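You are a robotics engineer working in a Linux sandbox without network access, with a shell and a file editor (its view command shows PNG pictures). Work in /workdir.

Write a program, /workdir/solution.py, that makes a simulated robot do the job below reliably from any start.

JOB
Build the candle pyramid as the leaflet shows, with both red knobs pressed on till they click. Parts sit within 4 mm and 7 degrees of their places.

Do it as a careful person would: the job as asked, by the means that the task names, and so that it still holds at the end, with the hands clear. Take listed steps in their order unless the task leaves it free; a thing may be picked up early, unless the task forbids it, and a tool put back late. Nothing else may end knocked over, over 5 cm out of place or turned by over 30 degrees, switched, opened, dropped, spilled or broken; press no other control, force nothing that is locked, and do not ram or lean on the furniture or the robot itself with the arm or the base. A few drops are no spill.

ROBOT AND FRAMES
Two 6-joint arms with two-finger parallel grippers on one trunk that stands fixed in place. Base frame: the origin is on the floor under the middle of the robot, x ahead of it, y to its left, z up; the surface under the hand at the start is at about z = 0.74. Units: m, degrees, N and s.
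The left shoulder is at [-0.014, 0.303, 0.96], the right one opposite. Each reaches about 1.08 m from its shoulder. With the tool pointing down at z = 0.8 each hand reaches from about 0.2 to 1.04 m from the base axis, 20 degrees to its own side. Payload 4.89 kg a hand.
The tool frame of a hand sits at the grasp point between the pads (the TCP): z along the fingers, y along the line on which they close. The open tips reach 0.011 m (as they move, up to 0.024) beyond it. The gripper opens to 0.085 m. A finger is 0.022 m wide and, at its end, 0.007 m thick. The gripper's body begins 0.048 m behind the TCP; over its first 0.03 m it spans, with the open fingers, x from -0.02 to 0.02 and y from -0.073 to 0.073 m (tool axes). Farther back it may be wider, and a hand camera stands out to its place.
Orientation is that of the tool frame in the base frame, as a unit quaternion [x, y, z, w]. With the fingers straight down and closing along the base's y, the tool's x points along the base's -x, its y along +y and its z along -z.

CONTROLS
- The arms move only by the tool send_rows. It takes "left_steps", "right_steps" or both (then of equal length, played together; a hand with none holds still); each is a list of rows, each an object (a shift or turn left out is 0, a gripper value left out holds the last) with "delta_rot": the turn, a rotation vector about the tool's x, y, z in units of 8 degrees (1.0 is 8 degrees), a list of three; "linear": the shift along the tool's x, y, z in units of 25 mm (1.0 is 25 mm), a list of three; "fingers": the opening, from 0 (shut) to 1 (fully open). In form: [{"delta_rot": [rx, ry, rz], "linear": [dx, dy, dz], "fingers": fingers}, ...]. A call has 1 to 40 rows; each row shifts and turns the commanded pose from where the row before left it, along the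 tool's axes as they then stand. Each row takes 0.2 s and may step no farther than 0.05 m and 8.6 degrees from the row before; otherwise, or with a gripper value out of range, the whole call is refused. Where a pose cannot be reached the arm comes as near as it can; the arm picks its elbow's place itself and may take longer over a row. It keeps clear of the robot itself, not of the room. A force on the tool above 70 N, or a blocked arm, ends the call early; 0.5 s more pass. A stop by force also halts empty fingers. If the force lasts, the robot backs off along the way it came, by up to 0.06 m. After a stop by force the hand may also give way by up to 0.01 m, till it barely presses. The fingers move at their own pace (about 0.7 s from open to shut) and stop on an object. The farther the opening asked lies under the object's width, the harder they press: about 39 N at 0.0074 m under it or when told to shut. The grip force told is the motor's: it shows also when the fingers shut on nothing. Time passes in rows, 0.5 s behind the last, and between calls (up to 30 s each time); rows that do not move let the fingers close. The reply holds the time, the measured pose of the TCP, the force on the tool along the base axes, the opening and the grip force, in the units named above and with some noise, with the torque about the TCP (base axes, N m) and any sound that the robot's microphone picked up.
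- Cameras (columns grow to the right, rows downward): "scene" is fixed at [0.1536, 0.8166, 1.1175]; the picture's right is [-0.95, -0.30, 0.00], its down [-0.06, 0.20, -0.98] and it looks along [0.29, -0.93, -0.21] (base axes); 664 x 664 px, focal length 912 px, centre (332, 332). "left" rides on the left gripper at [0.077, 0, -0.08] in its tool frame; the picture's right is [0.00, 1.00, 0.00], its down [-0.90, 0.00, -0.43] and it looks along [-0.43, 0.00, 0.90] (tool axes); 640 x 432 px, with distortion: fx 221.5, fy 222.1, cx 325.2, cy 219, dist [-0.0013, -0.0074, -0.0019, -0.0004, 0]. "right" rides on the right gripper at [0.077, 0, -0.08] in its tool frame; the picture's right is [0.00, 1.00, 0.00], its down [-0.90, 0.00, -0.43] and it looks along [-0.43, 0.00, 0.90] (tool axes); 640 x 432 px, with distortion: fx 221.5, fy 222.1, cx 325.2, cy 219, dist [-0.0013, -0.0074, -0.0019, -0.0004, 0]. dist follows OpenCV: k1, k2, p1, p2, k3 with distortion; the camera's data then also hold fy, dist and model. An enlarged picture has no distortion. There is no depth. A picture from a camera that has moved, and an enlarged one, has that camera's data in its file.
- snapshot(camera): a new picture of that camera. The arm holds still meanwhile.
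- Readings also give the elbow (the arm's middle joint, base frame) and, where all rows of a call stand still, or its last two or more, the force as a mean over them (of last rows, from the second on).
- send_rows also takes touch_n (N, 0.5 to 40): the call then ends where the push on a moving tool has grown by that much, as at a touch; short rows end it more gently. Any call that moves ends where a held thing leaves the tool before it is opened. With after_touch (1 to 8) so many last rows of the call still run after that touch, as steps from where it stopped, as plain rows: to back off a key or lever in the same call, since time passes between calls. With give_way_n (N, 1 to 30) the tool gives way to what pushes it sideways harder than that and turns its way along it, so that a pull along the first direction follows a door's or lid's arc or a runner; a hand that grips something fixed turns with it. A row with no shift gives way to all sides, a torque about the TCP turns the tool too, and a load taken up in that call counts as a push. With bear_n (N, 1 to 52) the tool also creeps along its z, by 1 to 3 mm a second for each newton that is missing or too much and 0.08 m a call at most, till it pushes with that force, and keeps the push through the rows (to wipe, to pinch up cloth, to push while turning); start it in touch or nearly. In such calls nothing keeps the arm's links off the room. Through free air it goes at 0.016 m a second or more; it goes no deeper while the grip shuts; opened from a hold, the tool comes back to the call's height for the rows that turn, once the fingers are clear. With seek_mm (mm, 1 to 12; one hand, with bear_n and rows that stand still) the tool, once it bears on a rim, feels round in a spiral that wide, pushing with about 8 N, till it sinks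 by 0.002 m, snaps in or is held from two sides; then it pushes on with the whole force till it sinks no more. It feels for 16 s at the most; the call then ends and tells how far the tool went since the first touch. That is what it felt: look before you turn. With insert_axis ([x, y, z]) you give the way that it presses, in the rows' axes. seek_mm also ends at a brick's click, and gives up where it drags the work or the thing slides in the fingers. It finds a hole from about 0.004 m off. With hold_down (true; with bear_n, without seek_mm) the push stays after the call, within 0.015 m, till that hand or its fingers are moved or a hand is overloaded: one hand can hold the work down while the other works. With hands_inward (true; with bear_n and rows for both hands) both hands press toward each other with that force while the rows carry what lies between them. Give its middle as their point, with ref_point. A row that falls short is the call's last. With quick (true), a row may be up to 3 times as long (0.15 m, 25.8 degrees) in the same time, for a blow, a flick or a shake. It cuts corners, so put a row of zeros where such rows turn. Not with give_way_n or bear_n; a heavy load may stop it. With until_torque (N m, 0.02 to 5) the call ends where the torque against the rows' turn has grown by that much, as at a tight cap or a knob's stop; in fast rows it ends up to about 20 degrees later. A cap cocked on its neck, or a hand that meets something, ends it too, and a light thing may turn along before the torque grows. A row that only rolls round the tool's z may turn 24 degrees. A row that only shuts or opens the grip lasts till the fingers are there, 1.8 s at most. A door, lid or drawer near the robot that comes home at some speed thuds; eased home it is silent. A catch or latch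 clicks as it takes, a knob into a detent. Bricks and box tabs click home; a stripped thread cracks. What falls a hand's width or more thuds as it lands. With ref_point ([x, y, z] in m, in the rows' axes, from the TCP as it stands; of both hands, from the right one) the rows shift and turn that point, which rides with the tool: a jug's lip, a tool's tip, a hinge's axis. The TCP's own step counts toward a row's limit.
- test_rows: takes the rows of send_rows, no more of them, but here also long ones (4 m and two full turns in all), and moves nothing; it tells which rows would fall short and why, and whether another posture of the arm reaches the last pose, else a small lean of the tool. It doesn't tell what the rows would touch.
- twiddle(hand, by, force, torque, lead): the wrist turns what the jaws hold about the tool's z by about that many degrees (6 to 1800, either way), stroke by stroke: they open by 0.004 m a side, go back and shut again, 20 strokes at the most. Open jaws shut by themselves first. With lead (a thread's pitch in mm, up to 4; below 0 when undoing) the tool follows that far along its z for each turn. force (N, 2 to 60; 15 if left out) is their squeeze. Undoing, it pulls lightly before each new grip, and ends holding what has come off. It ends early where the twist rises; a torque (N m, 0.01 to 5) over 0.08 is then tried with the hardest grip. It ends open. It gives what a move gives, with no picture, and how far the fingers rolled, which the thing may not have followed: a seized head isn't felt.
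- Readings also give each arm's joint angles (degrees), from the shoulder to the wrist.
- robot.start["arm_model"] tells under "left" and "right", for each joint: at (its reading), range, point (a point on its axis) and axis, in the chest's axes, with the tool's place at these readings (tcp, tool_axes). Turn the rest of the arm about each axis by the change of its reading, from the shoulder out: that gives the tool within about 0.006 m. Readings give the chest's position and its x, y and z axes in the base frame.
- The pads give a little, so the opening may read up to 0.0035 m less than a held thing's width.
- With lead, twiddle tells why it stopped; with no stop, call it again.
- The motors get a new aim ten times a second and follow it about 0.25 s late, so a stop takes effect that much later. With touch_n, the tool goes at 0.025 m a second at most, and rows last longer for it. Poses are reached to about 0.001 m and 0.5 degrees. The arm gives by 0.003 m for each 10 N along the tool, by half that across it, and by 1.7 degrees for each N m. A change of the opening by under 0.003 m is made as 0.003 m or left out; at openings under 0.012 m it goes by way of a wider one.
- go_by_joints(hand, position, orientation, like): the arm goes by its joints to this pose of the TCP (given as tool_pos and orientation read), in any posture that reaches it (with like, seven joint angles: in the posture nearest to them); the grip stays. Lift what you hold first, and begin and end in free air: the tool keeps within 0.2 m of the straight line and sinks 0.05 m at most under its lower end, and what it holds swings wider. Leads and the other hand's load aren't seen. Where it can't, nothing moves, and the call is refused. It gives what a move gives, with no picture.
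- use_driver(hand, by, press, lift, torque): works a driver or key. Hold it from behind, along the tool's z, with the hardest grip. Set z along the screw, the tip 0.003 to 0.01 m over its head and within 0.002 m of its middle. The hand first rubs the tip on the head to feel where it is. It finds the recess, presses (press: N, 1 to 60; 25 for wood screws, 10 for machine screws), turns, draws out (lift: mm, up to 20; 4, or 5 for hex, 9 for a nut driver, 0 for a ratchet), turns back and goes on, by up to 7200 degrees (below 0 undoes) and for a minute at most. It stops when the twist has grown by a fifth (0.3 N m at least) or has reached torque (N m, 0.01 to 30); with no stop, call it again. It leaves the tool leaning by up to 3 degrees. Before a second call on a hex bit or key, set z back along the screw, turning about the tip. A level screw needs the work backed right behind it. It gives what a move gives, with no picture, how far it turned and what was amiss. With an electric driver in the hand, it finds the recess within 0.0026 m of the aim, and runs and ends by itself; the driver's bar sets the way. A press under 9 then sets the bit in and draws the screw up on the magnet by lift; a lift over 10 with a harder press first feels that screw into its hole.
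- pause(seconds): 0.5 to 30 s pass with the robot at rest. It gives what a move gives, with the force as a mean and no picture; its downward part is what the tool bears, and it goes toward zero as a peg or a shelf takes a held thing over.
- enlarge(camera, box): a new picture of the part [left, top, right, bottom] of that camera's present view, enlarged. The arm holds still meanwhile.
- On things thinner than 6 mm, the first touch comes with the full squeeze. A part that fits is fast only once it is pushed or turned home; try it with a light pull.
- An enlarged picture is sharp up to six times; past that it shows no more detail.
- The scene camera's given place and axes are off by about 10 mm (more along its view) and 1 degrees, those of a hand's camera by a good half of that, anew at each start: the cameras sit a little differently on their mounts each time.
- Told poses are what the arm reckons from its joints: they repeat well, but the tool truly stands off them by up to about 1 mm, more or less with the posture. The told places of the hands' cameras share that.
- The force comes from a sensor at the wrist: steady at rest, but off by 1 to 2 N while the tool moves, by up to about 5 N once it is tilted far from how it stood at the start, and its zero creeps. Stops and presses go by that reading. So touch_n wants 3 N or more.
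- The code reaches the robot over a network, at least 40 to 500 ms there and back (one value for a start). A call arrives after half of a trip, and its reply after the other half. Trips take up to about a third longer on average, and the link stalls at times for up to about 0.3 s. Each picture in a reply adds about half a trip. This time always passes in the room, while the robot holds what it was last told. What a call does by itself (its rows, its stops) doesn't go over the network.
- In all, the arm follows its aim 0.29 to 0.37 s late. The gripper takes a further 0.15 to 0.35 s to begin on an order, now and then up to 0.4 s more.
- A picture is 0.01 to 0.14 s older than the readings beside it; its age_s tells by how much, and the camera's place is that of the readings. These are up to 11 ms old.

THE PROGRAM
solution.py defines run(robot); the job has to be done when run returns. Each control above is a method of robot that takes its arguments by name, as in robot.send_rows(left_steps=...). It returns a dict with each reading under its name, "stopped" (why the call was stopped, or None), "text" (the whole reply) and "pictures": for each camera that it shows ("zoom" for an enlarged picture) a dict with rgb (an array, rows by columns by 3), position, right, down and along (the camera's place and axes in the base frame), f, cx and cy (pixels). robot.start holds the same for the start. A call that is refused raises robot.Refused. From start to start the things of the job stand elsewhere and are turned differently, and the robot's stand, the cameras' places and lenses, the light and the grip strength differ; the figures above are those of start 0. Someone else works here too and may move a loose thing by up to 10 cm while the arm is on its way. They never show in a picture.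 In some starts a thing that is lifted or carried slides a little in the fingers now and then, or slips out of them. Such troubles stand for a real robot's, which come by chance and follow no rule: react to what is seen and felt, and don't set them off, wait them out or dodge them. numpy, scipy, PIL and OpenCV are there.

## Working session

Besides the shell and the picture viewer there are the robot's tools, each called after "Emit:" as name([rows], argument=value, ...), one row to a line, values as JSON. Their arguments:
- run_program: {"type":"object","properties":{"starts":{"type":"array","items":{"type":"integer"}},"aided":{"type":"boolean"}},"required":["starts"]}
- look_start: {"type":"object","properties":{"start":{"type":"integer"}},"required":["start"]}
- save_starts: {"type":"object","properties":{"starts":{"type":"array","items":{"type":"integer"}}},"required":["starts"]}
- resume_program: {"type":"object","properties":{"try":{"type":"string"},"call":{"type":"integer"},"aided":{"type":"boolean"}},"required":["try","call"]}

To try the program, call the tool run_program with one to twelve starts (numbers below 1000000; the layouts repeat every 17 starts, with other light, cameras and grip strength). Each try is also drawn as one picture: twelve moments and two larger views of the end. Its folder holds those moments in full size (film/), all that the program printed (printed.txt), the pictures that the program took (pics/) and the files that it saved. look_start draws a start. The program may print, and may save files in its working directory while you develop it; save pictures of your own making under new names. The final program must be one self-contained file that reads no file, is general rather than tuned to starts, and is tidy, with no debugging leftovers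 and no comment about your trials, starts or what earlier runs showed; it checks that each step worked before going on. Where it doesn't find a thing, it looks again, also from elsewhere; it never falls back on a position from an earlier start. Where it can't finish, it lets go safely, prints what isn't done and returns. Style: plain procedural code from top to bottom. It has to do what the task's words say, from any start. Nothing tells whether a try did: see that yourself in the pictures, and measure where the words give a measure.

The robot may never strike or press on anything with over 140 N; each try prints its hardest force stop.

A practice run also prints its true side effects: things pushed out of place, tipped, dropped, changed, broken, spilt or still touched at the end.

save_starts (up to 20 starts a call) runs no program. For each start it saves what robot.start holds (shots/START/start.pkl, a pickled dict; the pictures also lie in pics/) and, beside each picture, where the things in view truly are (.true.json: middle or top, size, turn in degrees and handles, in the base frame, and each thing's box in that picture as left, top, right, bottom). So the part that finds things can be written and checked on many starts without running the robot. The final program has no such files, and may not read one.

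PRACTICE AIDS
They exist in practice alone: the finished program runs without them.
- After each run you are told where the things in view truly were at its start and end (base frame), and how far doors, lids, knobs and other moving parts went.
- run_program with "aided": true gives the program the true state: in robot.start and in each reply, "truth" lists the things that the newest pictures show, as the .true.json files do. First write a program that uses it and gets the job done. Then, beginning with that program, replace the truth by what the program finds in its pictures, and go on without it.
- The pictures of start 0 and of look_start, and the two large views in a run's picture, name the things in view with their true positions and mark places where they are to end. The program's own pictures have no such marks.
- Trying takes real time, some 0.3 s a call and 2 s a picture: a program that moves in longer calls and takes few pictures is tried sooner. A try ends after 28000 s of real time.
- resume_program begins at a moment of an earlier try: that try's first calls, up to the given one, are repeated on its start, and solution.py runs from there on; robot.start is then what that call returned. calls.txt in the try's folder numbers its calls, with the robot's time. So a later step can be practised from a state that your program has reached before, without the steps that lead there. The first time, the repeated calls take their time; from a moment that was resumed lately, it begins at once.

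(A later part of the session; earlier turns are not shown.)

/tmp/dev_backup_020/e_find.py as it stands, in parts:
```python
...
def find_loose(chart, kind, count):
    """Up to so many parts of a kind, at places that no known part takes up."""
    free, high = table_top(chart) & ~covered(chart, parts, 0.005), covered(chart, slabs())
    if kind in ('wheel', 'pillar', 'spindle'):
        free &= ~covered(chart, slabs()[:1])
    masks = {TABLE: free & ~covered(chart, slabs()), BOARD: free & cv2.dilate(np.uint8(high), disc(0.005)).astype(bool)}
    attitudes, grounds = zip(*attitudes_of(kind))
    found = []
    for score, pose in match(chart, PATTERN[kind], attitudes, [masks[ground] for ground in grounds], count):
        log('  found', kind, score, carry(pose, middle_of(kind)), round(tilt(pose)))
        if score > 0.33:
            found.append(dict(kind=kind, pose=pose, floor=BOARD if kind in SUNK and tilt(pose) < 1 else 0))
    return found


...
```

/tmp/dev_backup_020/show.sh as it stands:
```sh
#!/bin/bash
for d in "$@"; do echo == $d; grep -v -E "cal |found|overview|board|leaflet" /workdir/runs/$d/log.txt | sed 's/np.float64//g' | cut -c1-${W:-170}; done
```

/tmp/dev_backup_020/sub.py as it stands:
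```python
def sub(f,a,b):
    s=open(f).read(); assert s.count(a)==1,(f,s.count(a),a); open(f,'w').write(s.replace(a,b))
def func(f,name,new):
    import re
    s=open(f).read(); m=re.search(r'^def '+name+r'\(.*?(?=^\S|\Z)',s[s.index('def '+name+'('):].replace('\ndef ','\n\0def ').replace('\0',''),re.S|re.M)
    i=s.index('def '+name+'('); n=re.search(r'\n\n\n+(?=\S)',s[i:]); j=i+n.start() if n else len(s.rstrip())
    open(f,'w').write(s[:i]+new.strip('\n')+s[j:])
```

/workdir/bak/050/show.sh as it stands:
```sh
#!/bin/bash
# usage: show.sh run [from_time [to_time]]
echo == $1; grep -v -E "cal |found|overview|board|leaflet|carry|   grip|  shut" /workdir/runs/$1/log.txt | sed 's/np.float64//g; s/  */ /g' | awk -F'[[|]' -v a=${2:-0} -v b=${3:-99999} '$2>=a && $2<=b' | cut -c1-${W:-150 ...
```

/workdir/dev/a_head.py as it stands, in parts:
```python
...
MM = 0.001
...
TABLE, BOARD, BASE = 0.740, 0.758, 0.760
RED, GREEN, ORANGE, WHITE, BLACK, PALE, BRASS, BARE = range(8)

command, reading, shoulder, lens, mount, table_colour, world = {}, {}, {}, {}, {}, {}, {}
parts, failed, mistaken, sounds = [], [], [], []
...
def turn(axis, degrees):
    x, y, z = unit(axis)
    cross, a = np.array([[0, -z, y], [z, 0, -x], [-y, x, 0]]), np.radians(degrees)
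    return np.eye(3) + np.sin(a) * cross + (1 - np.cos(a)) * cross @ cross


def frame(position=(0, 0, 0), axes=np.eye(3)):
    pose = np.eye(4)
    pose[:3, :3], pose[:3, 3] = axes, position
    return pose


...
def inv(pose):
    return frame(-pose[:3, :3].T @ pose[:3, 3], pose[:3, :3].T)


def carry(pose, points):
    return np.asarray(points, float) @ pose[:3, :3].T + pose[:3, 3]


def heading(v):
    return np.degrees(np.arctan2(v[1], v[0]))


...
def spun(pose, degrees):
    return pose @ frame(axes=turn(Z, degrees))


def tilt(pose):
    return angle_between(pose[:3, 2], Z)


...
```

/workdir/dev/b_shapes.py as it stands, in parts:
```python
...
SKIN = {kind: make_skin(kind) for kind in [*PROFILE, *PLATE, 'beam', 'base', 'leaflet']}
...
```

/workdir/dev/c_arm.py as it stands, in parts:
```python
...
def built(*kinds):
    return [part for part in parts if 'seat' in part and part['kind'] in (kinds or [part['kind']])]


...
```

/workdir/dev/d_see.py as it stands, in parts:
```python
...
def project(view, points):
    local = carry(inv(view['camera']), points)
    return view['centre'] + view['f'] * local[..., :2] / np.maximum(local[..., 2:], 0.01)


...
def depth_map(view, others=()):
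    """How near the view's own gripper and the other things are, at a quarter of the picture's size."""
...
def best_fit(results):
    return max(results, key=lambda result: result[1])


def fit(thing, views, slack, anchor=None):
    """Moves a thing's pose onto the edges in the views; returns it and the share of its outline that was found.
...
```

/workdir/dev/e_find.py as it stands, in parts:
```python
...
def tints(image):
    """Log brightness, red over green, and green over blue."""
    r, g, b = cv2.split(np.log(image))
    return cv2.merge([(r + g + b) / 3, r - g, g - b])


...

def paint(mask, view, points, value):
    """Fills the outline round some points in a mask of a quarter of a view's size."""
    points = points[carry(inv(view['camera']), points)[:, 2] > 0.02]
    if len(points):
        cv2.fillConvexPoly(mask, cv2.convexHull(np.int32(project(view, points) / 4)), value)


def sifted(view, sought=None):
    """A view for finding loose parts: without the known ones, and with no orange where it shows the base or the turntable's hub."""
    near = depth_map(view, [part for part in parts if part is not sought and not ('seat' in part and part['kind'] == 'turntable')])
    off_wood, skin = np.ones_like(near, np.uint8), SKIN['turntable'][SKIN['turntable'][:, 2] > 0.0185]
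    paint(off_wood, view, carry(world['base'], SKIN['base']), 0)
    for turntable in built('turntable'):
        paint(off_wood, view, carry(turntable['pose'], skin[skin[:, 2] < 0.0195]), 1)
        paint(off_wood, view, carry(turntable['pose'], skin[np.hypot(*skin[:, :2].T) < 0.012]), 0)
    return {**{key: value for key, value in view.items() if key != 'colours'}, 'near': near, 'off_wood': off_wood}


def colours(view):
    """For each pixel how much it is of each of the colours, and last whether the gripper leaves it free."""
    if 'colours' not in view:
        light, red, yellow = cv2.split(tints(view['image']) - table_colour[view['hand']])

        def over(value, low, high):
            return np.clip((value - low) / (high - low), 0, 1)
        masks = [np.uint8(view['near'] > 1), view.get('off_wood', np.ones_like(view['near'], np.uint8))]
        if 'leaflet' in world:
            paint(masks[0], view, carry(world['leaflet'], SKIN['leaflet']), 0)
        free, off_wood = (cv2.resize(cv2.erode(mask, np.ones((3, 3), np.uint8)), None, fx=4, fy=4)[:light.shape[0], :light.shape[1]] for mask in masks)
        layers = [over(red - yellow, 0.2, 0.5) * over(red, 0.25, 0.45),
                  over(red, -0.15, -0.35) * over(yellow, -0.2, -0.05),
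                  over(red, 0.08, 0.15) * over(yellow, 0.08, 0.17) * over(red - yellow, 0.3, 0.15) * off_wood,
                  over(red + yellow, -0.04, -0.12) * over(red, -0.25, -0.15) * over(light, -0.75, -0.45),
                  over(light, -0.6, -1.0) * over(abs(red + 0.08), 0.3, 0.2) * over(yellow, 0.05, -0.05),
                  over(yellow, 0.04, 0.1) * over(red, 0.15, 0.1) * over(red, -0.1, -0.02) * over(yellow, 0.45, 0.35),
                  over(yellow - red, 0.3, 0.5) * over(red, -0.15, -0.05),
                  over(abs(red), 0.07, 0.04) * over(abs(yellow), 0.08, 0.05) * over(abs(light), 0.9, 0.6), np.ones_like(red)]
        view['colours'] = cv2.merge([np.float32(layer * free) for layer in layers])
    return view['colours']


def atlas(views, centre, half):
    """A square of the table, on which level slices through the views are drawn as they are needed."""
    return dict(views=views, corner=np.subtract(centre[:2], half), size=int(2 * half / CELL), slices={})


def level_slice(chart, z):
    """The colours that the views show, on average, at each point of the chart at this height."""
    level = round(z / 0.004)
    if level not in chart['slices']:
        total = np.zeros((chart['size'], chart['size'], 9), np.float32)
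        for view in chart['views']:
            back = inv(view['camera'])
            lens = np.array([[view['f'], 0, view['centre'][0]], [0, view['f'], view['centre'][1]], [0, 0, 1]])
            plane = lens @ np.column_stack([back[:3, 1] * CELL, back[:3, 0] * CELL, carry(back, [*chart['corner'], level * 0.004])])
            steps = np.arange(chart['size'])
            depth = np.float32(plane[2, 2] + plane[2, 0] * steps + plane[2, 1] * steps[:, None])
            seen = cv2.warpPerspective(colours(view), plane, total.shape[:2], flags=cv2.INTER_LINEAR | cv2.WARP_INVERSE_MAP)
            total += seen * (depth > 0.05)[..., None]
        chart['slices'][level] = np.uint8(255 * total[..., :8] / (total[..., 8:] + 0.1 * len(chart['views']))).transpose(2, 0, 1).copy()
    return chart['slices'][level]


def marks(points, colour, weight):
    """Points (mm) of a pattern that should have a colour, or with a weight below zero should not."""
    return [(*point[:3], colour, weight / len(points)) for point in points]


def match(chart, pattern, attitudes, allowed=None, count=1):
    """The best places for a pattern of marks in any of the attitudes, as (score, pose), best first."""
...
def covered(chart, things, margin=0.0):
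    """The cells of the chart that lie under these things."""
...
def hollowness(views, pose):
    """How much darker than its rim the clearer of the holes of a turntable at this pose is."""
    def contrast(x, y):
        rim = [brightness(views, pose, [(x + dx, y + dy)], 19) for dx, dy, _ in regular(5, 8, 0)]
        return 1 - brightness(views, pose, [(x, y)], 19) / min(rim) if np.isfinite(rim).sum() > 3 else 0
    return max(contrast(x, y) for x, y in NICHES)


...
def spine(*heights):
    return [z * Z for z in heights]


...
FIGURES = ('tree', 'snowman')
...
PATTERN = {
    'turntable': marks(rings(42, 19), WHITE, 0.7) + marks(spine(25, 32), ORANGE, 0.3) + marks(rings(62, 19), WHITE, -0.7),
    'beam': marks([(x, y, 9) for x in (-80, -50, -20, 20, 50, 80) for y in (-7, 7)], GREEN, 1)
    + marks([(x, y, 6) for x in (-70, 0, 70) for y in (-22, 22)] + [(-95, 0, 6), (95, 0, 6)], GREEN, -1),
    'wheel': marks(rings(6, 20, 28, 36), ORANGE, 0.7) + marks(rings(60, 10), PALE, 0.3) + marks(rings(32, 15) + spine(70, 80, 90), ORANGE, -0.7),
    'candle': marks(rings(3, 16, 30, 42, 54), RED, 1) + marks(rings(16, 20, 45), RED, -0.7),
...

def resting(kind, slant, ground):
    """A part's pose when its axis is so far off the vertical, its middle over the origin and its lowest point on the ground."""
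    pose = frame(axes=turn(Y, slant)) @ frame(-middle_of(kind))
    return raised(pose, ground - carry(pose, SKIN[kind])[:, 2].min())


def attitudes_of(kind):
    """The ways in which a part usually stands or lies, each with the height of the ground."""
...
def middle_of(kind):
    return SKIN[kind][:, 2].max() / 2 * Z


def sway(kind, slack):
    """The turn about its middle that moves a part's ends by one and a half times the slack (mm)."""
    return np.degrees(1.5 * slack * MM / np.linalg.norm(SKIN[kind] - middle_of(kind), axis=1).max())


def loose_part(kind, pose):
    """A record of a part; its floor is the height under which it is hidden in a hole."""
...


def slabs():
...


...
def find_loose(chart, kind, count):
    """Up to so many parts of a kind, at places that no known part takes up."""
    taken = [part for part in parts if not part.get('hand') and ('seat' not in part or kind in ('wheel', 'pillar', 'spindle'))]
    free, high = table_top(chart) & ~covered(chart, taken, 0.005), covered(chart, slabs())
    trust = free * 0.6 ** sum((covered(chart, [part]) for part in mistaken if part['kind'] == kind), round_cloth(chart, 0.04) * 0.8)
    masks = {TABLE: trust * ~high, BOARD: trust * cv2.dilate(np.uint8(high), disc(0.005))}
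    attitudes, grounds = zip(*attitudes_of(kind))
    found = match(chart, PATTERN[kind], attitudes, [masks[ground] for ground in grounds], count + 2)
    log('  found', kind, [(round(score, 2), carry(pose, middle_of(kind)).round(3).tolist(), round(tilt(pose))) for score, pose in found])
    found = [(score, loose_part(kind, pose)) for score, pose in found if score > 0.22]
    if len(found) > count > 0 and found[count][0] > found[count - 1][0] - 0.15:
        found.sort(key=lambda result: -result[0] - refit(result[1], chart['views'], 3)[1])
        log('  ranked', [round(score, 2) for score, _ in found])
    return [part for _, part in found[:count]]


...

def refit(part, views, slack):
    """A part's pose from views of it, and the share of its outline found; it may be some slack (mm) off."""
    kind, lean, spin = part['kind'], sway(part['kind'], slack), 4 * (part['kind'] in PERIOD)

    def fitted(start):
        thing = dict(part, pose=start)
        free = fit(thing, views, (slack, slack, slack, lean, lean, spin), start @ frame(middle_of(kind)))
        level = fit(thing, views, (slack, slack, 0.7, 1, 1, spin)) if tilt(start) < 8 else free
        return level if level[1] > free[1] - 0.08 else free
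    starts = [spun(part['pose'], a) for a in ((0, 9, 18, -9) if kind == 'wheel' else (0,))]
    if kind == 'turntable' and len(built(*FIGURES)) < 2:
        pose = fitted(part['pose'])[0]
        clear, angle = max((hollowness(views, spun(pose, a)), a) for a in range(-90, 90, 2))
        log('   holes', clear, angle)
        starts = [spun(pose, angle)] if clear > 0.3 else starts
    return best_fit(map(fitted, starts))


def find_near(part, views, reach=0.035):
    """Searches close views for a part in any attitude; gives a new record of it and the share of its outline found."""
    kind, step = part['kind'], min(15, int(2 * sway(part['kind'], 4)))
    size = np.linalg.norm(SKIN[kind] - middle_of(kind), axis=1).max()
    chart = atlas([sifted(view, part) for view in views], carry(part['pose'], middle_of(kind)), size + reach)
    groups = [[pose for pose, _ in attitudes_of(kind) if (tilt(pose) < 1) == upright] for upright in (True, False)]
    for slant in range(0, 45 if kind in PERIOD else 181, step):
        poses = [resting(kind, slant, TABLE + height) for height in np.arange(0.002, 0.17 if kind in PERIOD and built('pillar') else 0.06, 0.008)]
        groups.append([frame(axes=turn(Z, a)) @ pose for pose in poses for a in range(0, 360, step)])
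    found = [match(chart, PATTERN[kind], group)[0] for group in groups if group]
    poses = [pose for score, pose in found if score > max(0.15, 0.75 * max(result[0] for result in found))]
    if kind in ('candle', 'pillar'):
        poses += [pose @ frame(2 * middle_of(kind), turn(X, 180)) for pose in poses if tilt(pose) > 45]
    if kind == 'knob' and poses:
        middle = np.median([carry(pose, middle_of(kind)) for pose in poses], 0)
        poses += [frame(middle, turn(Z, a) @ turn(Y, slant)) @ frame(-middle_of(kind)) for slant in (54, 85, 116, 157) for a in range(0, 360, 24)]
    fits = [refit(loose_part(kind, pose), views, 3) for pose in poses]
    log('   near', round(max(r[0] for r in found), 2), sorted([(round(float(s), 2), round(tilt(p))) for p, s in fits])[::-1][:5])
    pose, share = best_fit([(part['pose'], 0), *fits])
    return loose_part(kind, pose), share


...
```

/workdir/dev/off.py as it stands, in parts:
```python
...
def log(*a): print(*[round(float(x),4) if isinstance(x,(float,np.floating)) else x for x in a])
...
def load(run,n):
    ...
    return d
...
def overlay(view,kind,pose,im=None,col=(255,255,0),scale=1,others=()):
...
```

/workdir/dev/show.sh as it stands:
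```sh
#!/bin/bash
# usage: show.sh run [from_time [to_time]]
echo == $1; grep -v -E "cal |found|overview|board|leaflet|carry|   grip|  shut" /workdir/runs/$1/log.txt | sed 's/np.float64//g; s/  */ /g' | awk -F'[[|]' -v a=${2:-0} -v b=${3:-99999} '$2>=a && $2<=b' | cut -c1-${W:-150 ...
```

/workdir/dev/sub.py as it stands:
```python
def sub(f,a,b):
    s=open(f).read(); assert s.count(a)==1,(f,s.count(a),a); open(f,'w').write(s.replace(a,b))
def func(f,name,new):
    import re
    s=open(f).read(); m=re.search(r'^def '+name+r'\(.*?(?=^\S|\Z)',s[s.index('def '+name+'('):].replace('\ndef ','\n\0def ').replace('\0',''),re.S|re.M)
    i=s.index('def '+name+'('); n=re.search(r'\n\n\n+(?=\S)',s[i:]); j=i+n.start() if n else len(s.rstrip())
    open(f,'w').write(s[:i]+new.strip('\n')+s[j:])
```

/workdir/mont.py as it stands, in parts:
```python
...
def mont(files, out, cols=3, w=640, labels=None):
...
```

View /workdir/v/m.png

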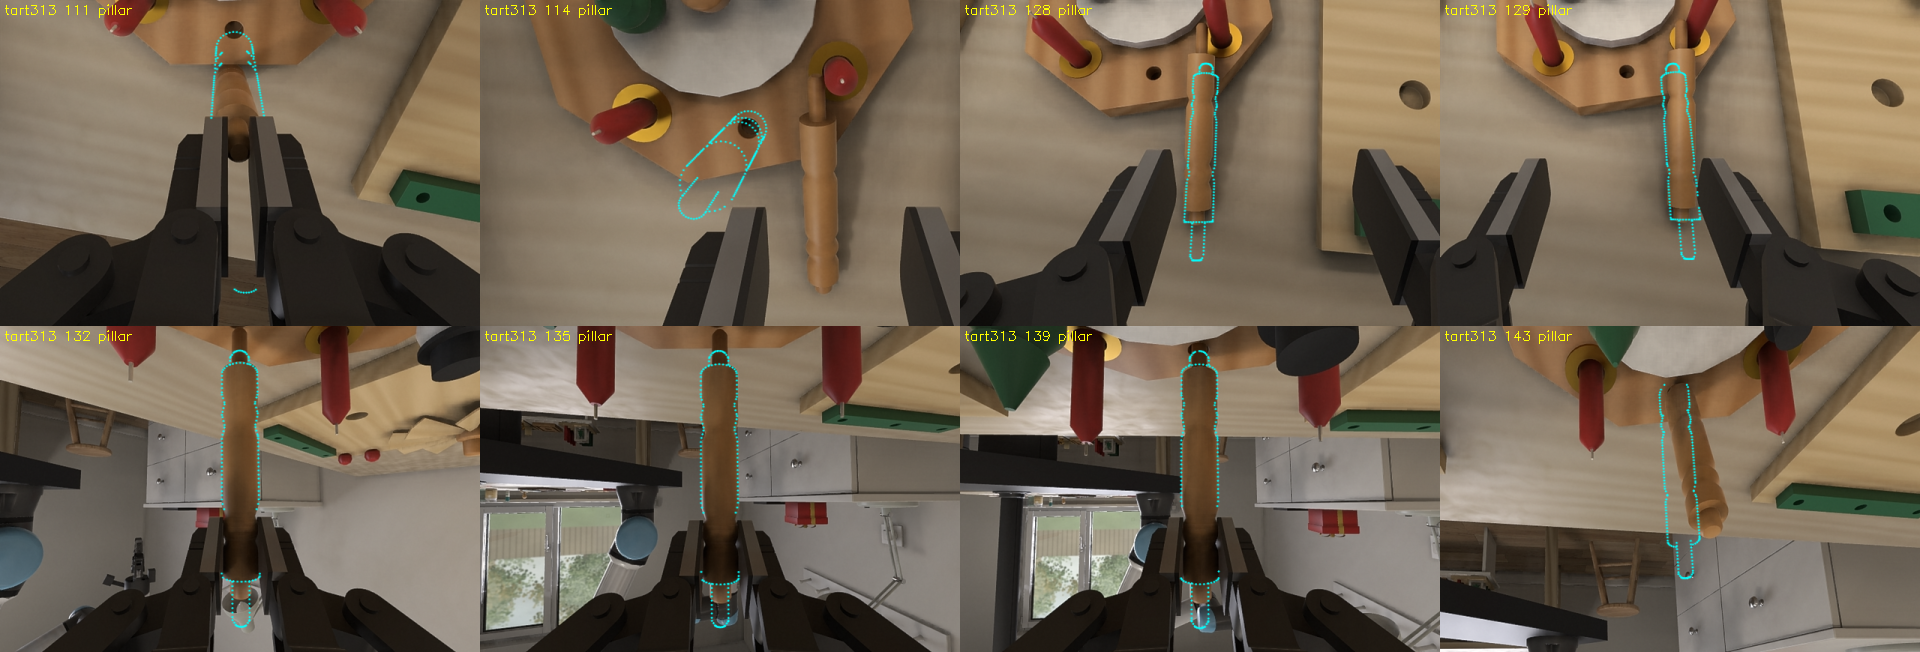

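```bash
cd /workdir/dev && W=150 ./show.sh 061_start313 1480 | grep -E "TROUBLE|stray|pillar \(|again|review \[|nudge|shut|down" | head -40; echo;  W=150 ./show.sh 061_start315 | grep -E "DROP|TROUBLE|stray|(pillar|tree|snowman) \(|again|review \[|nudge|shut|down" | head -70
```

```text
[1529|987] again pillar [172, 173] share 0.77 moved [ -26.39 -131.62 -1.47] tilt 81.49
[1529|987] TROUBLE the pillar is not in its seat
[1589|1024] review [181, 182, 183] 0.85 [-0.15 -0.36 -0. ]
[1600|1036] again snowman [186, 187] share 0.86 moved [ 15.17 -11.94 10.6 ] tilt 99.05
[1614|1048] again tree [190, 191] share 0.86 moved [-1.06 -0.46 3.03] tilt 20.42
[1614|1048] stray tree 0.86 [0.69 0.12 0.77] 21.62
[1826|1174] pillar (70, 0, -10) right None 
[1842|1182] pillar (70, 0, -10) right ('slant', 52, 'wide', 18, 'firm', (6.1), 'cost', (1.75)) 
[1899|1225] pillar (-70, 0, -10) right ('slant', 105, 'wide', 18, 'firm', (6.4), 'cost', (1.19)) relay
[1913|1238] again pillar [220, 221] share 0.63 moved [ 19.29 176.66 44.3 ] tilt 61.13
[1913|1238] pillar (-70, 0, -10) right ('slant', 30, 'wide', 18, 'firm', (10.8), 'cost', (0.83)) 
[1929|1244] TROUBLE the fingers did not get round the pillar
[1978|1279] review [229, 230, 231] 0.92 [-0.28 -0.48 -1.3 ]
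[1978|1279] stray pillar 0.32 [0.64 0.25 0.74] 91.05
[1978|1279] pillar (-70, 0, -10) left ('slant', 0, 'wide', 18, 'firm', (11.0), 'cost', (0.35)) 
[2020|1291] again pillar [234, 235] share 0.22 moved [ 1.78 -5.58 -0.06] tilt 0.04
[2020|1291] TROUBLE the pillar is not where it was
[2072|1329] review [244, 245, 246] 0.92 [-0.09 0.1 0.07]
[2072|1329] stray pillar 0.27 [0.69 0.19 0.86] 153.58
[2072|1329] pillar (-70, 0, -10) left ('slant', 0, 'wide', 18, 'firm', (11.0), 'cost', (0.2)) 
[2113|1341] again pillar [249, 250] share 0.16 moved [ 3.37 2.04 -0.05] tilt 1.59
[2113|1341] TROUBLE the pillar is not where it was
[2165|1377] review [258, 259, 260] 0.91 [ 0.17 0.19 -0.15]
[2165|1377] stray pillar 0.35 [0.55 0.16 0.74] 90.56
[2165|1377] pillar (-70, 0, -10) left ('slant', 120, 'wide', 18, 'firm', (5.3), 'cost', (2.58)) relay
[2205|1389] again pillar [263, 264] share 0.1 moved [-6.68 7.54 4.73] tilt 93.78
[2205|1389] TROUBLE the pillar is not where it was
[2259|1424] review [272, 273, 274] 0.92 [-0.24 -0.06 0.11]
[2259|1424] stray pillar 0.33 [0.64 0.25 0.74] 90.88
[2259|1424] pillar (-70, 0, -10) left ('slant', 45, 'wide', 18, 'firm', (5.5), 'cost', (2.48)) 
[2302|1436] again pillar [277, 278] share 0.13 moved [ 9.47 -2.08 -18.48] tilt 76.9
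[2302|1436] TROUBLE the pillar is not where it was
[2354|1472] review [286, 287, 288] 0.92 [ 0. -0.05 -0.12]
[2354|1472] stray pillar 0.28 [0.69 0.19 0.87] 153.72

[173|113] snowman (0, 33, 12) right ('slant', 0, 'wide', 25, 'firm', (10.0), 'cost', (0.32)) 
[186|120] snowman (0, 33, 12) right ('slant', 0, 'wide', 25, 'firm', (10.0), 'cost', (0.33)) 
[245|168] again snowman [39, 40] share 0.7 moved [-0.17 0.4 -0.04] tilt 0.04
[245|168] tree (0, -33, 12) right ('slant', 90, 'wide', 26, 'firm', (6.3), 'cost', (1.06)) relay
[262|175] tree (0, -33, 12) right ('slant', 97, 'wide', 26, 'firm', (7.2), 'cost', (0.85)) relay
[279|185] DROP ('tree', 0) [ -40.52 -164.1 21.66]
[282|187] TROUBLE the tree slipped out of the fingers
[329|221] review [50, 51, 52] 0.97 [ 0.39 -0.12 -0.95]
[329|221] tree (0, -33, 12) left ('slant', 60, 'wide', 26, 'firm', (5.7), 'cost', (2.86)) 
[361|227] tree (0, -33, 12) left ('slant', 60, 'wide', 26, 'firm', (4.6), 'cost', (3.22)) 
[664|461] DROP ('candle', 3) [102.5 -12.71 21.3 ]
[667|463] TROUBLE the candle slipped out of the fingers
[727|503] review [94, 95, 96] 0.97 [-0.18 0.01 -0.2 ]
[815|553] pillar (70, 0, -10) left ('slant', 0, 'wide', 18, 'firm', (11.0), 'cost', (0.0)) 
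[824|560] pillar (70, 0, -10) left ('slant', 0, 'wide', 18, 'firm', (11.0), 'cost', (0.0)) 
[888|606] pillar (-70, 0, -10) left ('slant', 0, 'wide', 18, 'firm', (11.0), 'cost', (0.01)) 
[896|613] pillar (-70, 0, -10) left ('slant', 0, 'wide', 18, 'firm', (11.0), 'cost', (0.0)) 
[913|624] DROP ('pillar', 1) [-35.86 19.09 20.3 ]
[916|626] TROUBLE the pillar slipped out of the fingers
[969|662] review [120, 121, 122] 0.92 [-0.19 0.12 -0.05]
[980|674] again tree [125, 126] share 0.09 moved [ 1.74 -8.27 0.01] tilt 0.13
[980|674] stray pillar 0.37 [0.71 0.09 0.79] 96.85
[980|674] tree (0, -33, 12) left ('slant', 45, 'wide', 26, 'firm', (5.3), 'cost', (2.84)) 
[1016|680] tree (0, -33, 12) left ('slant', 97, 'wide', 26, 'firm', (6.2), 'cost', (0.87)) relay
[1042|696] tree (0, -33, 12) right ('slant', 60, 'wide', 26, 'firm', (4.8), 'cost', (3.52)) 
[1056|704] tree (0, -33, 12) right ('slant', 60, 'wide', 26, 'firm', (5.3), 'cost', (2.68)) 
[1069|714] astray [35.62 97.71 14.83] stopped in row 1 (right hand): the held thing left the tool; the commanded pose is now the measured one
[1069|714] TROUBLE the tree slipped out of the fingers
[1120|752] review [140, 141, 142] 0.92 [-0.02 -0.09 0.03]
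[1120|752] stray pillar 0.36 [0.7 0.09 0.8 ] 105.94
[1120|752] tree (0, -33, 12) left ('slant', 45, 'wide', 26, 'firm', (5.3), 'cost', (3.27)) 
[1156|758] tree (0, -33, 12) left ('slant', 97, 'wide', 26, 'firm', (6.5), 'cost', (0.84)) relay
[1184|776] tree (0, -33, 12) right ('slant', 60, 'wide', 26, 'firm', (5.0), 'cost', (3.29)) 
[1198|784] tree (0, -33, 12) right ('slant', 60, 'wide', 26, 'firm', (5.7), 'cost', (2.45)) 
[1263|835] pillar (-70, 0, -10) right ('slant', 45, 'wide', 18, 'firm', (5.5), 'cost', (2.21)) 
[1276|848] again pillar [157, 158] share 0.41 moved [-93.32 -89.32 -28.62] tilt 38.31
[1276|848] pillar (-70, 0, -10) right ('slant', 15, 'wide', 18, 'firm', (10.9), 'cost', (0.48)) 
[1290|854] TROUBLE the fingers did not get round the pillar
[1341|889] review [166, 167, 168] 0.91 [ 0.01 -0.04 0.3 ]
[1341|889] stray pillar 0.35 [0.68 0.06 0.87] 150.92
[1341|889] pillar (-70, 0, -10) right ('slant', 0, 'wide', 18, 'firm', (11.0), 'cost', (0.35)) 
[1389|903] again pillar [171, 172] share 0.16 moved [ 9.41 4.91 -0.5 ] tilt 9.88
[1389|903] TROUBLE the pillar is not where it was
[1434|937] review [180, 181, 182] 0.92 [ 0.09 -0.05 -0.22]
[1434|937] stray pillar 0.35 [ 0.63 -0.02 0.77] 82.1
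[1434|937] pillar (-70, 0, -10) left ('slant', 38, 'wide', 18, 'firm', (5.6), 'cost', (2.22)) 
[1473|949] again pillar [185, 186] share 0.09 moved [-11.49 -0.69 -7.23] tilt 84.42
[1473|949] TROUBLE the pillar is not where it was
[1526|988] review [195, 196, 197] 0.91 [-0.07 0.2 0.05]
[1526|988] stray knob 0 [0.68 0.02 0.76] 0.03
[1526|988] stray pillar 0.48 [0.65 0.01 0.78] 82.14
[1526|988] pillar (-70, 0, -10) left None 
[1562|994] pillar (-70, 0, -10) left None 
[1562|994] nudge pillar left [0.73 0.11 0.8 ] [ 0. 0. -1.] [-73.3 26.68 0. ]
[1592|999] nudged [-73.3 26.68 0. ] [-0.1 -0.3 0. ]
[1595|1000] pillar (-70, 0, -10) left ('slant', 52, 'wide', 18, 'firm', (10.6), 'cost', (1.85)) 
[1607|1013] again pillar [202, 203] share 0.5 moved [ 75.86 99.03 101.31] tilt 171.37
[1607|1013] pillar (-70, 0, -10) left None 
[1607|1013] nudge pillar left [0.62 0.12 0.78] [ 0.37 -0.21 -0.91] [82.69 30.1 0. ]
[1655|1019] nudged [81.29 30.18 5.19] [-1.4 -2.2 -2.2]
[1657|1020] pillar (-70, 0, -10) left None 
[1698|1033] again pillar [206, 207] share 0.34 moved [ -40.87 -49.63 -144.85] tilt 20.64
[1698|1033] TROUBLE the pillar is not where it was
[1750|1069] review [215, 216, 217] 0.85 [ 0.04 -0.05 -0.76]
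[1759|1081] again snowman [220, 221] share 0.21 moved [-50.47 -57.63 0.25] tilt 9.61
[1772|1093] again tree [224, 225] share 0.56 moved [-38.42 66.35 8.1 ] tilt 37.53
[1856|1158] stray pillar 0.3 [0.63 0.08 0.79] 41.63
[1856|1158] stray tree 0.79 [0.71 0.06 0.78] 106.48
[1856|1158] tree (0, 33, 12) left ('slant', 90, 'wide', 55, 'firm', (2.4), 'cost', (5.91)) relay
[1896|1171] again tree [241, 242] share 0.17 moved [19.9 -3.33 14.76] tilt 127.31
```

```bash
cd /workdir/dev && cat > /tmp/t.py <<'E'
from off import *
ims=[];L=[]
for run,ns in (('061_start313',(229,230,231,220)),('061_start315',(120,121,122,157))):
    for n in ns: ims.append(load(run,n)['rgb'][:,:,::-1].copy()); L.append(f'{run[-3:]} {n}')
mont(ims,'/workdir/v/m.png',4,480,L)
E
PYTHONPATH=.:$PYTHONPATH python3 /tmp/t.py
```

```text
(no output)
```

View /workdir/v/m.png

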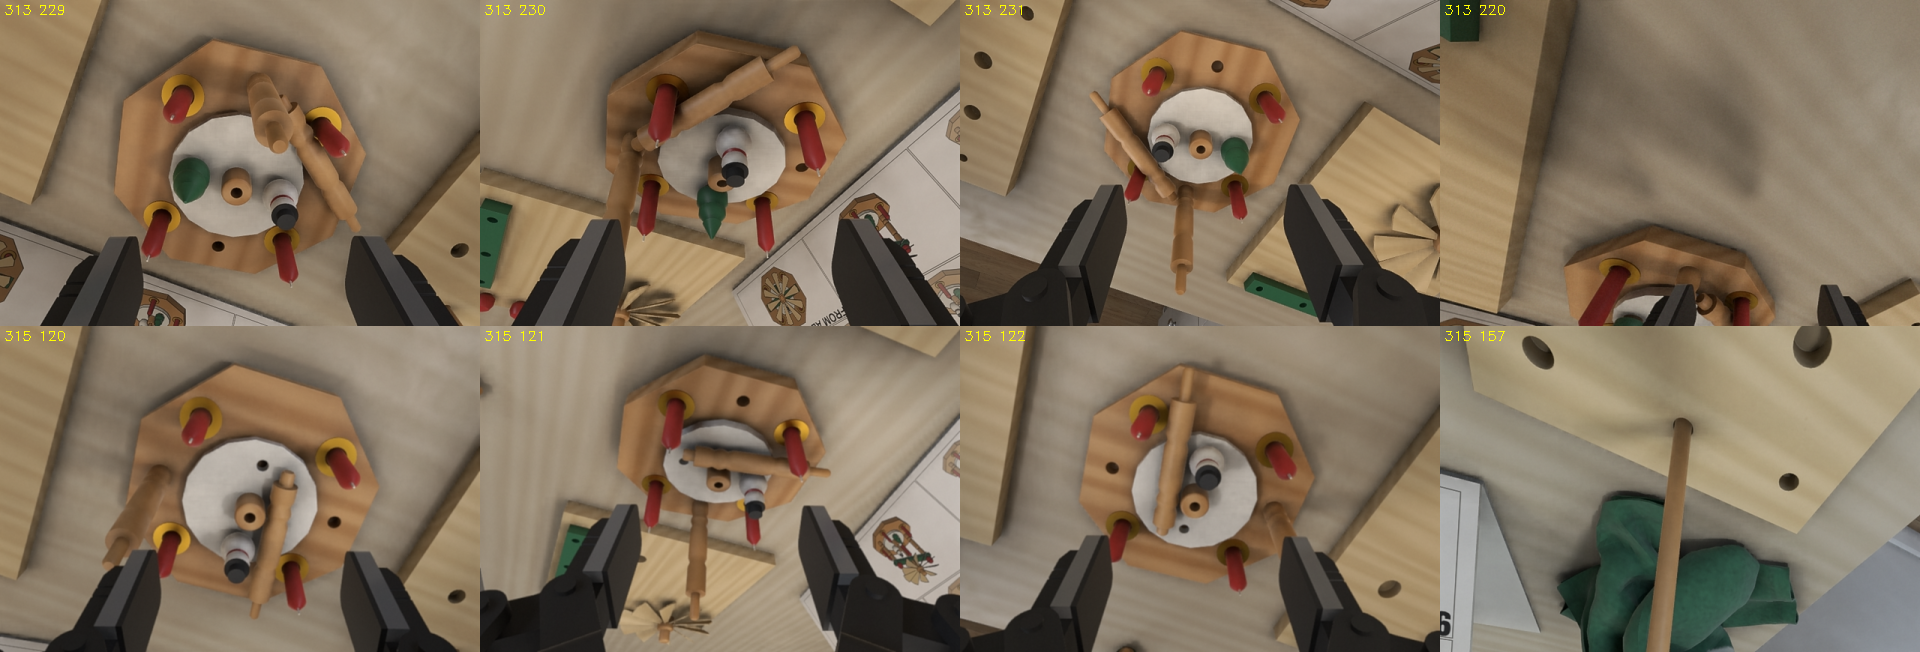

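```bash
cd /workdir/dev && cat > /tmp/e.py <<'E'
from sub import *
sub('a_head.py',"RED, GREEN, ORANGE, WHITE, BLACK, PALE, BRASS, BARE = range(8)","RED, GREEN, ORANGE, WHITE, BLACK, PALE, BRASS, BARE, EDGE = range(9)")
s=open('e_find.py').read()
a=s.index('def paint('); b=s.index('def atlas(')
s=s[:a]+'''def sifted(view, sought=None):
    """A view for finding loose parts: all known ones are left out but the turntable, on which others may lie."""
    known = [part for part in parts if part is not sought and not ('seat' in part and part['kind'] == 'turntable')]
    return {**{key: value for key, value in view.items() if key != 'colours'}, 'near': depth_map(view, known)}


def colours(view):
    """For each pixel how much it is of each of the colours and near an edge, and last whether nothing known hides it."""
    if 'colours' not in view:
        tint = tints(view['image'])
        light, red, yellow = cv2.split(tint - table_colour[view['hand']])
        slope = np.hypot(*(np.linalg.norm(cv2.Sobel(tint, -1, *way, ksize=5) * [1, 2, 1.5], axis=2) for way in ((1, 0), (0, 1)))) / 128

        def over(value, low, high):
            return np.clip((value - low) / (high - low), 0, 1)
        free = np.uint8(view['near'] > 1)
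        if 'leaflet' in world:
            sheet = carry(world['leaflet'], SKIN['leaflet'])
            sheet = project(view, sheet[carry(inv(view['camera']), sheet)[:, 2] > 0.02]) / 4
            if len(sheet):
                cv2.fillConvexPoly(free, cv2.convexHull(np.int32(sheet)), 0)
        free = cv2.erode(free, np.ones((3, 3), np.uint8))
        free = cv2.resize(free, None, fx=4, fy=4)[:light.shape[0], :light.shape[1]]
        layers = [over(red - yellow, 0.2, 0.5) * over(red, 0.25, 0.45),
                  over(red, -0.15, -0.35) * over(yellow, -0.2, -0.05),
                  over(red, 0.08, 0.15) * over(yellow, 0.08, 0.17) * over(red - yellow, 0.3, 0.15),
                  over(red + yellow, -0.04, -0.12) * over(red, -0.25, -0.15) * over(light, -0.75, -0.45),
                  over(light, -0.6, -1.0) * over(abs(red + 0.08), 0.3, 0.2) * over(yellow, 0.05, -0.05),
                  over(yellow, 0.04, 0.1) * over(red, 0.15, 0.1) * over(red, -0.1, -0.02) * over(yellow, 0.45, 0.35),
                  over(yellow - red, 0.3, 0.5) * over(red, -0.15, -0.05),
                  over(abs(red), 0.07, 0.04) * over(abs(yellow), 0.08, 0.05) * over(abs(light), 0.9, 0.6),
                  cv2.dilate(over(slope, 0.015, 0.04), np.ones((5, 5), np.uint8)), np.ones_like(red)]
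        view['colours'] = cv2.merge([np.float32(layer * free) for layer in layers])
    return view['colours']


'''+s[b:]
s=s.replace("chart['size'], 9), np.float32)","chart['size'], 10), np.float32)").replace("total[..., :8] / (total[..., 8:]","total[..., :-1] / (total[..., -1:]")
s=s.replace("""    trust = free * 0.6""","""    if kind in ('wheel', 'pillar', 'spindle'):
        free &= ~covered(chart, slabs()[:1])
    trust = free * 0.6""")
open('e_find.py','w').write(s)
E
PYTHONPATH=. python3 /tmp/e.py
cat > t52.py <<'E'
from off import *
import off
CASES=[('061_start313',n) for n in (123,157,181,229,244,272)]+[('061_start315',n) for n in (120,140,166,195)]
def case(run,n):
    V=[load(run,k) for k in range(n,n+3)]; d=V[0]; world.clear(); world.update(d['world']); table_colour.update(d['table'])
    parts[:]=[p for p in d['parts'] if 'seat' in p]
    return [dict(v,near=depth_map(v,parts)) for v in V]
if __name__=='__main__':
    ims=[]
    for c in (CASES[3],CASES[6]):
        V=case(*c); S=[sifted(v) for v in V]
        ch=atlas(S,world['base'][:3,3],0.13)
        ims+=[np.uint8(255*np.dstack([colours(S[0])[...,EDGE]]*3)),np.uint8(255*np.dstack([colours(S[0])[...,ORANGE]]*3))]
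        z=0.772 if c==CASES[3] else 0.78
        ims+=[cv2.resize(np.dstack([level_slice(ch,z)[k]]*3),None,fx=4,fy=4,interpolation=0) for k in (EDGE,ORANGE)]
    mont(ims,'/workdir/v/m.png',4,440)
E
python3 t52.py
```

```text
(no output)
```

View /workdir/v/m.png

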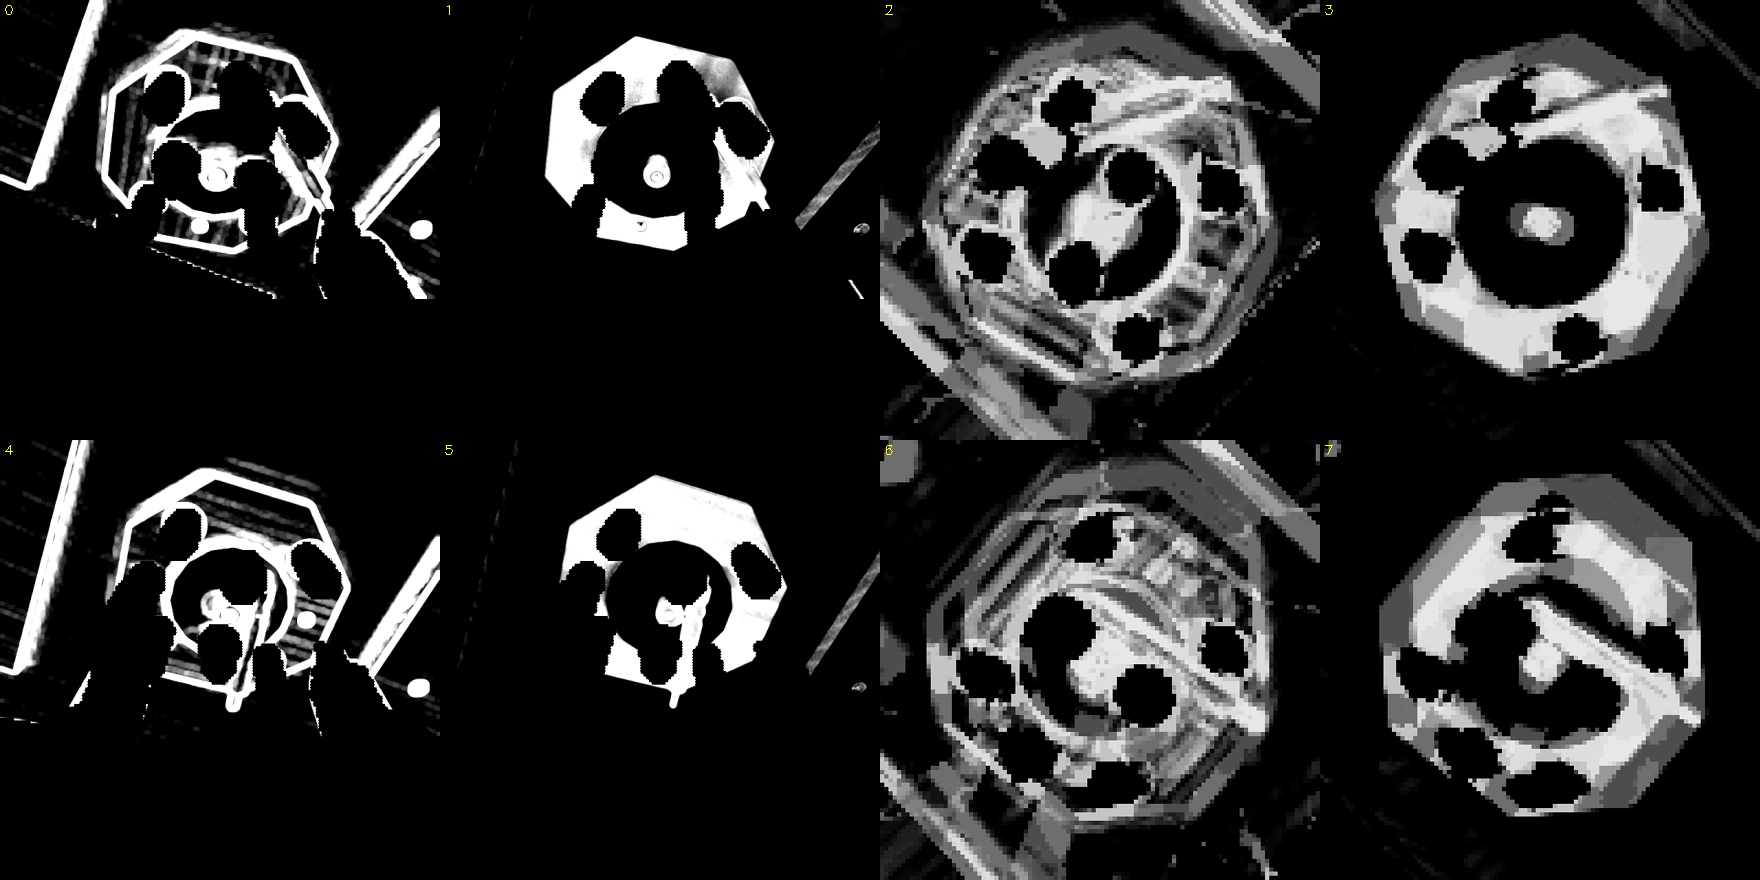

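```bash
cd /workdir/dev && cat > /tmp/e.py <<'E'
from sub import *
sub('e_find.py',"over(slope, 0.015, 0.04)","over(slope, 0.022, 0.05)")
sub('e_find.py','''

def resting(''','''
# A rod that lies on the base has its colour, so it is told by its edges too.
FALLEN = {kind: marks(spine(*heights), ORANGE, 0.5) + marks([(0, y, z) for z in heights for y in (-radius, radius)], EDGE, 0.7)
          + marks([(0, y, z) for z in heights for y in calm], EDGE, -0.45)
          for kind, radius, calm, heights in (('pillar', 9, (-17, 0, 17), range(14, 110, 9)), ('spindle', 3, (-11, 11), range(6, 140, 9)))}


def resting(''')
func('e_find.py','refit','''def refit(part, views, slack):
    """A part's pose from views of it, and the share of its outline found; it may be some slack (mm) off."""
    kind, lean, spin = part['kind'], sway(part['kind'], slack), 4 * (part['kind'] in PERIOD)

    def fitted(start):
        thing = dict(part, pose=start)
        free = fit(thing, views, (slack, slack, slack, lean, lean, spin), start @ frame(middle_of(kind)))
        level = fit(thing, views, (slack, slack, 0.7, 1, 1, spin)) if tilt(start) < 8 else free
        return level if level[1] > free[1] - 0.08 else free
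    (pose, share), starts = fitted(part['pose']), []
    if kind == 'wheel':
        starts = [spun(part['pose'], a) for a in (9, 18, -9)]
    elif kind in ('candle', 'pillar', 'spindle') and tilt(pose) > 20 and share > 0.3:
        ends = pose, pose @ frame(2 * middle_of(kind), turn(X, 180))
        starts = [end @ frame(shift * MM * Z) for end in ends[:1 if kind == 'spindle' else 2] for shift in range(-24, 25, 8)]
    elif kind == 'turntable' and len(built(*FIGURES)) < 2:
        clear, angle = max((hollowness(views, spun(pose, a)), a) for a in range(-90, 90, 2))
        log('   holes', clear, angle)
        if clear > 0.3:
            return fitted(spun(pose, angle))
    return best_fit([(pose, share), *map(fitted, starts)])
''')
func('e_find.py','find_near','''def find_near(part, views, reach=0.035):
    """Searches close views for a part in any attitude; gives a new record of it and the share of its outline found."""
    kind, step = part['kind'], min(15, int(2 * sway(part['kind'], 4)))
    size = np.linalg.norm(SKIN[kind] - middle_of(kind), axis=1).max()
    chart = atlas([sifted(view, part) for view in views], carry(part['pose'], middle_of(kind)), size + reach)
    groups = [[pose for pose, _ in attitudes_of(kind) if (tilt(pose) < 1) == upright] for upright in (True, False)]
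    for slant in range(0, 45 if kind in PERIOD else 91 if kind in FALLEN else 181, step):
        poses = [resting(kind, slant, TABLE + height) for height in np.arange(0.002, 0.17 if kind in PERIOD and built('pillar') else 0.06, 0.008)]
        groups.append([frame(axes=turn(Z, a)) @ pose for pose in poses for a in range(0, 360, step // 2 if kind in FALLEN else step)])
    found = [result for group in groups if group for result in
             (match(chart, FALLEN[kind], group, count=2) if kind in FALLEN and tilt(group[0]) > 35 else match(chart, PATTERN[kind], group))]
    poses = [pose for score, pose in found if score > max(0.15, 0.75 * max(result[0] for result in found))]
    if kind == 'knob' and poses:
        middle = np.median([carry(pose, middle_of(kind)) for pose in poses], 0)
        poses += [frame(middle, turn(Z, a) @ turn(Y, slant)) @ frame(-middle_of(kind)) for slant in (54, 85, 116, 157) for a in range(0, 360, 24)]
    fits = [refit(loose_part(kind, pose), views, 3) for pose in poses]
    log('   near', round(max(r[0] for r in found), 2), sorted([(round(float(s), 2), round(tilt(p))) for p, s in fits])[::-1][:5])
    pose, share = best_fit([(part['pose'], 0), *fits])
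    return loose_part(kind, pose), share
''')
E
PYTHONPATH=. python3 /tmp/e.py
cat > /tmp/t.py <<'E'
from t52 import *
off.log=lambda *a:print(*a)
k=int(sys.argv[1]); out=[]
for c in CASES[k::2]:
    t=time.time(); V=case(*c); p,s=find_near(loose_part('pillar',world['base']),V,0.1)
    print(c,round(s,2),carry(p['pose'],middle_of('pillar')).round(3),round(tilt(p['pose'])),round(heading(p['pose'][:3,2])),round(time.time()-t),flush=True)
    out.append((overlay(V[1],'pillar',p['pose']),f'{c[0][-3:]} {c[1]} {s:.2f}'))
pickle.dump(out,open(f'/tmp/o{k}.pkl','wb'))
E
export PYTHONPATH=.:$PYTHONPATH; (python3 /tmp/t.py 0 > /tmp/a.txt 2>&1 & python3 /tmp/t.py 1 > /tmp/b.txt 2>&1; wait); cat /tmp/a.txt /tmp/b.txt | cut -c1-200; python3 -c "
from off import *
o=sum((pickle.load(open(f'/tmp/o{k}.pkl','rb')) for k in (0,1)),[]); mont([a for a,_ in o],'/workdir/v/m.png',5,390,[b for _,b in o])"
```

```text
   near 0.85 [(0.94, 75), (0.94, 74), (0.94, 74), (0.52, 69), (0.41, 90)]
('061_start313', 123) 0.94 [ 0.683 -0.004  0.763] 74 49 35
   near 0.84 [(0.89, 84), (0.89, 84), (0.88, 84), (0.87, 84), (0.87, 82)]
('061_start313', 181) 0.89 [0.659 0.102 0.776] 84 105 45
   near 0.77 [(0.91, 95), (0.91, 95), (0.91, 95), (0.91, 95), (0.91, 95)]
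('061_start313', 244) 0.91 [0.655 0.116 0.772] 95 106 37
   near 0.8 [(0.89, 91), (0.89, 91), (0.89, 91), (0.89, 91), (0.39, 39)]
('061_start315', 120) 0.89 [0.681 0.056 0.779] 91 56 33
   near 0.8 [(0.87, 90), (0.87, 90), (0.86, 90), (0.45, 82), (0.32, 139)]
('061_start315', 166) 0.87 [0.68  0.067 0.779] 90 60 30
   near 0.76 [(0.54, 63), (0.39, 130), (0.37, 30), (0.34, 3), (0.26, 52)]
('061_start313', 157) 0.54 [ 0.726 -0.046  0.829] 63 138 23
   near 0.75 [(0.94, 95), (0.94, 95), (0.94, 95), (0.94, 95), (0.39, 30)]
('061_start313', 229) 0.94 [0.655 0.116 0.772] 95 106 37
   near 0.76 [(0.93, 95), (0.93, 95), (0.93, 95), (0.41, 150), (0.36, 2)]
('061_start313', 272) 0.93 [0.655 0.116 0.772] 95 106 29
   near 0.84 [(0.9, 91), (0.89, 91), (0.89, 91), (0.89, 90), (0.89, 90)]
('061_start315', 140) 0.9 [0.681 0.056 0.779] 91 56 38
   near 0.8 [(0.91, 90), (0.91, 90), (0.91, 90), (0.5, 81), (0.42, 102)]
('061_start315', 195) 0.91 [0.68  0.067 0.779] 90 60 38
```

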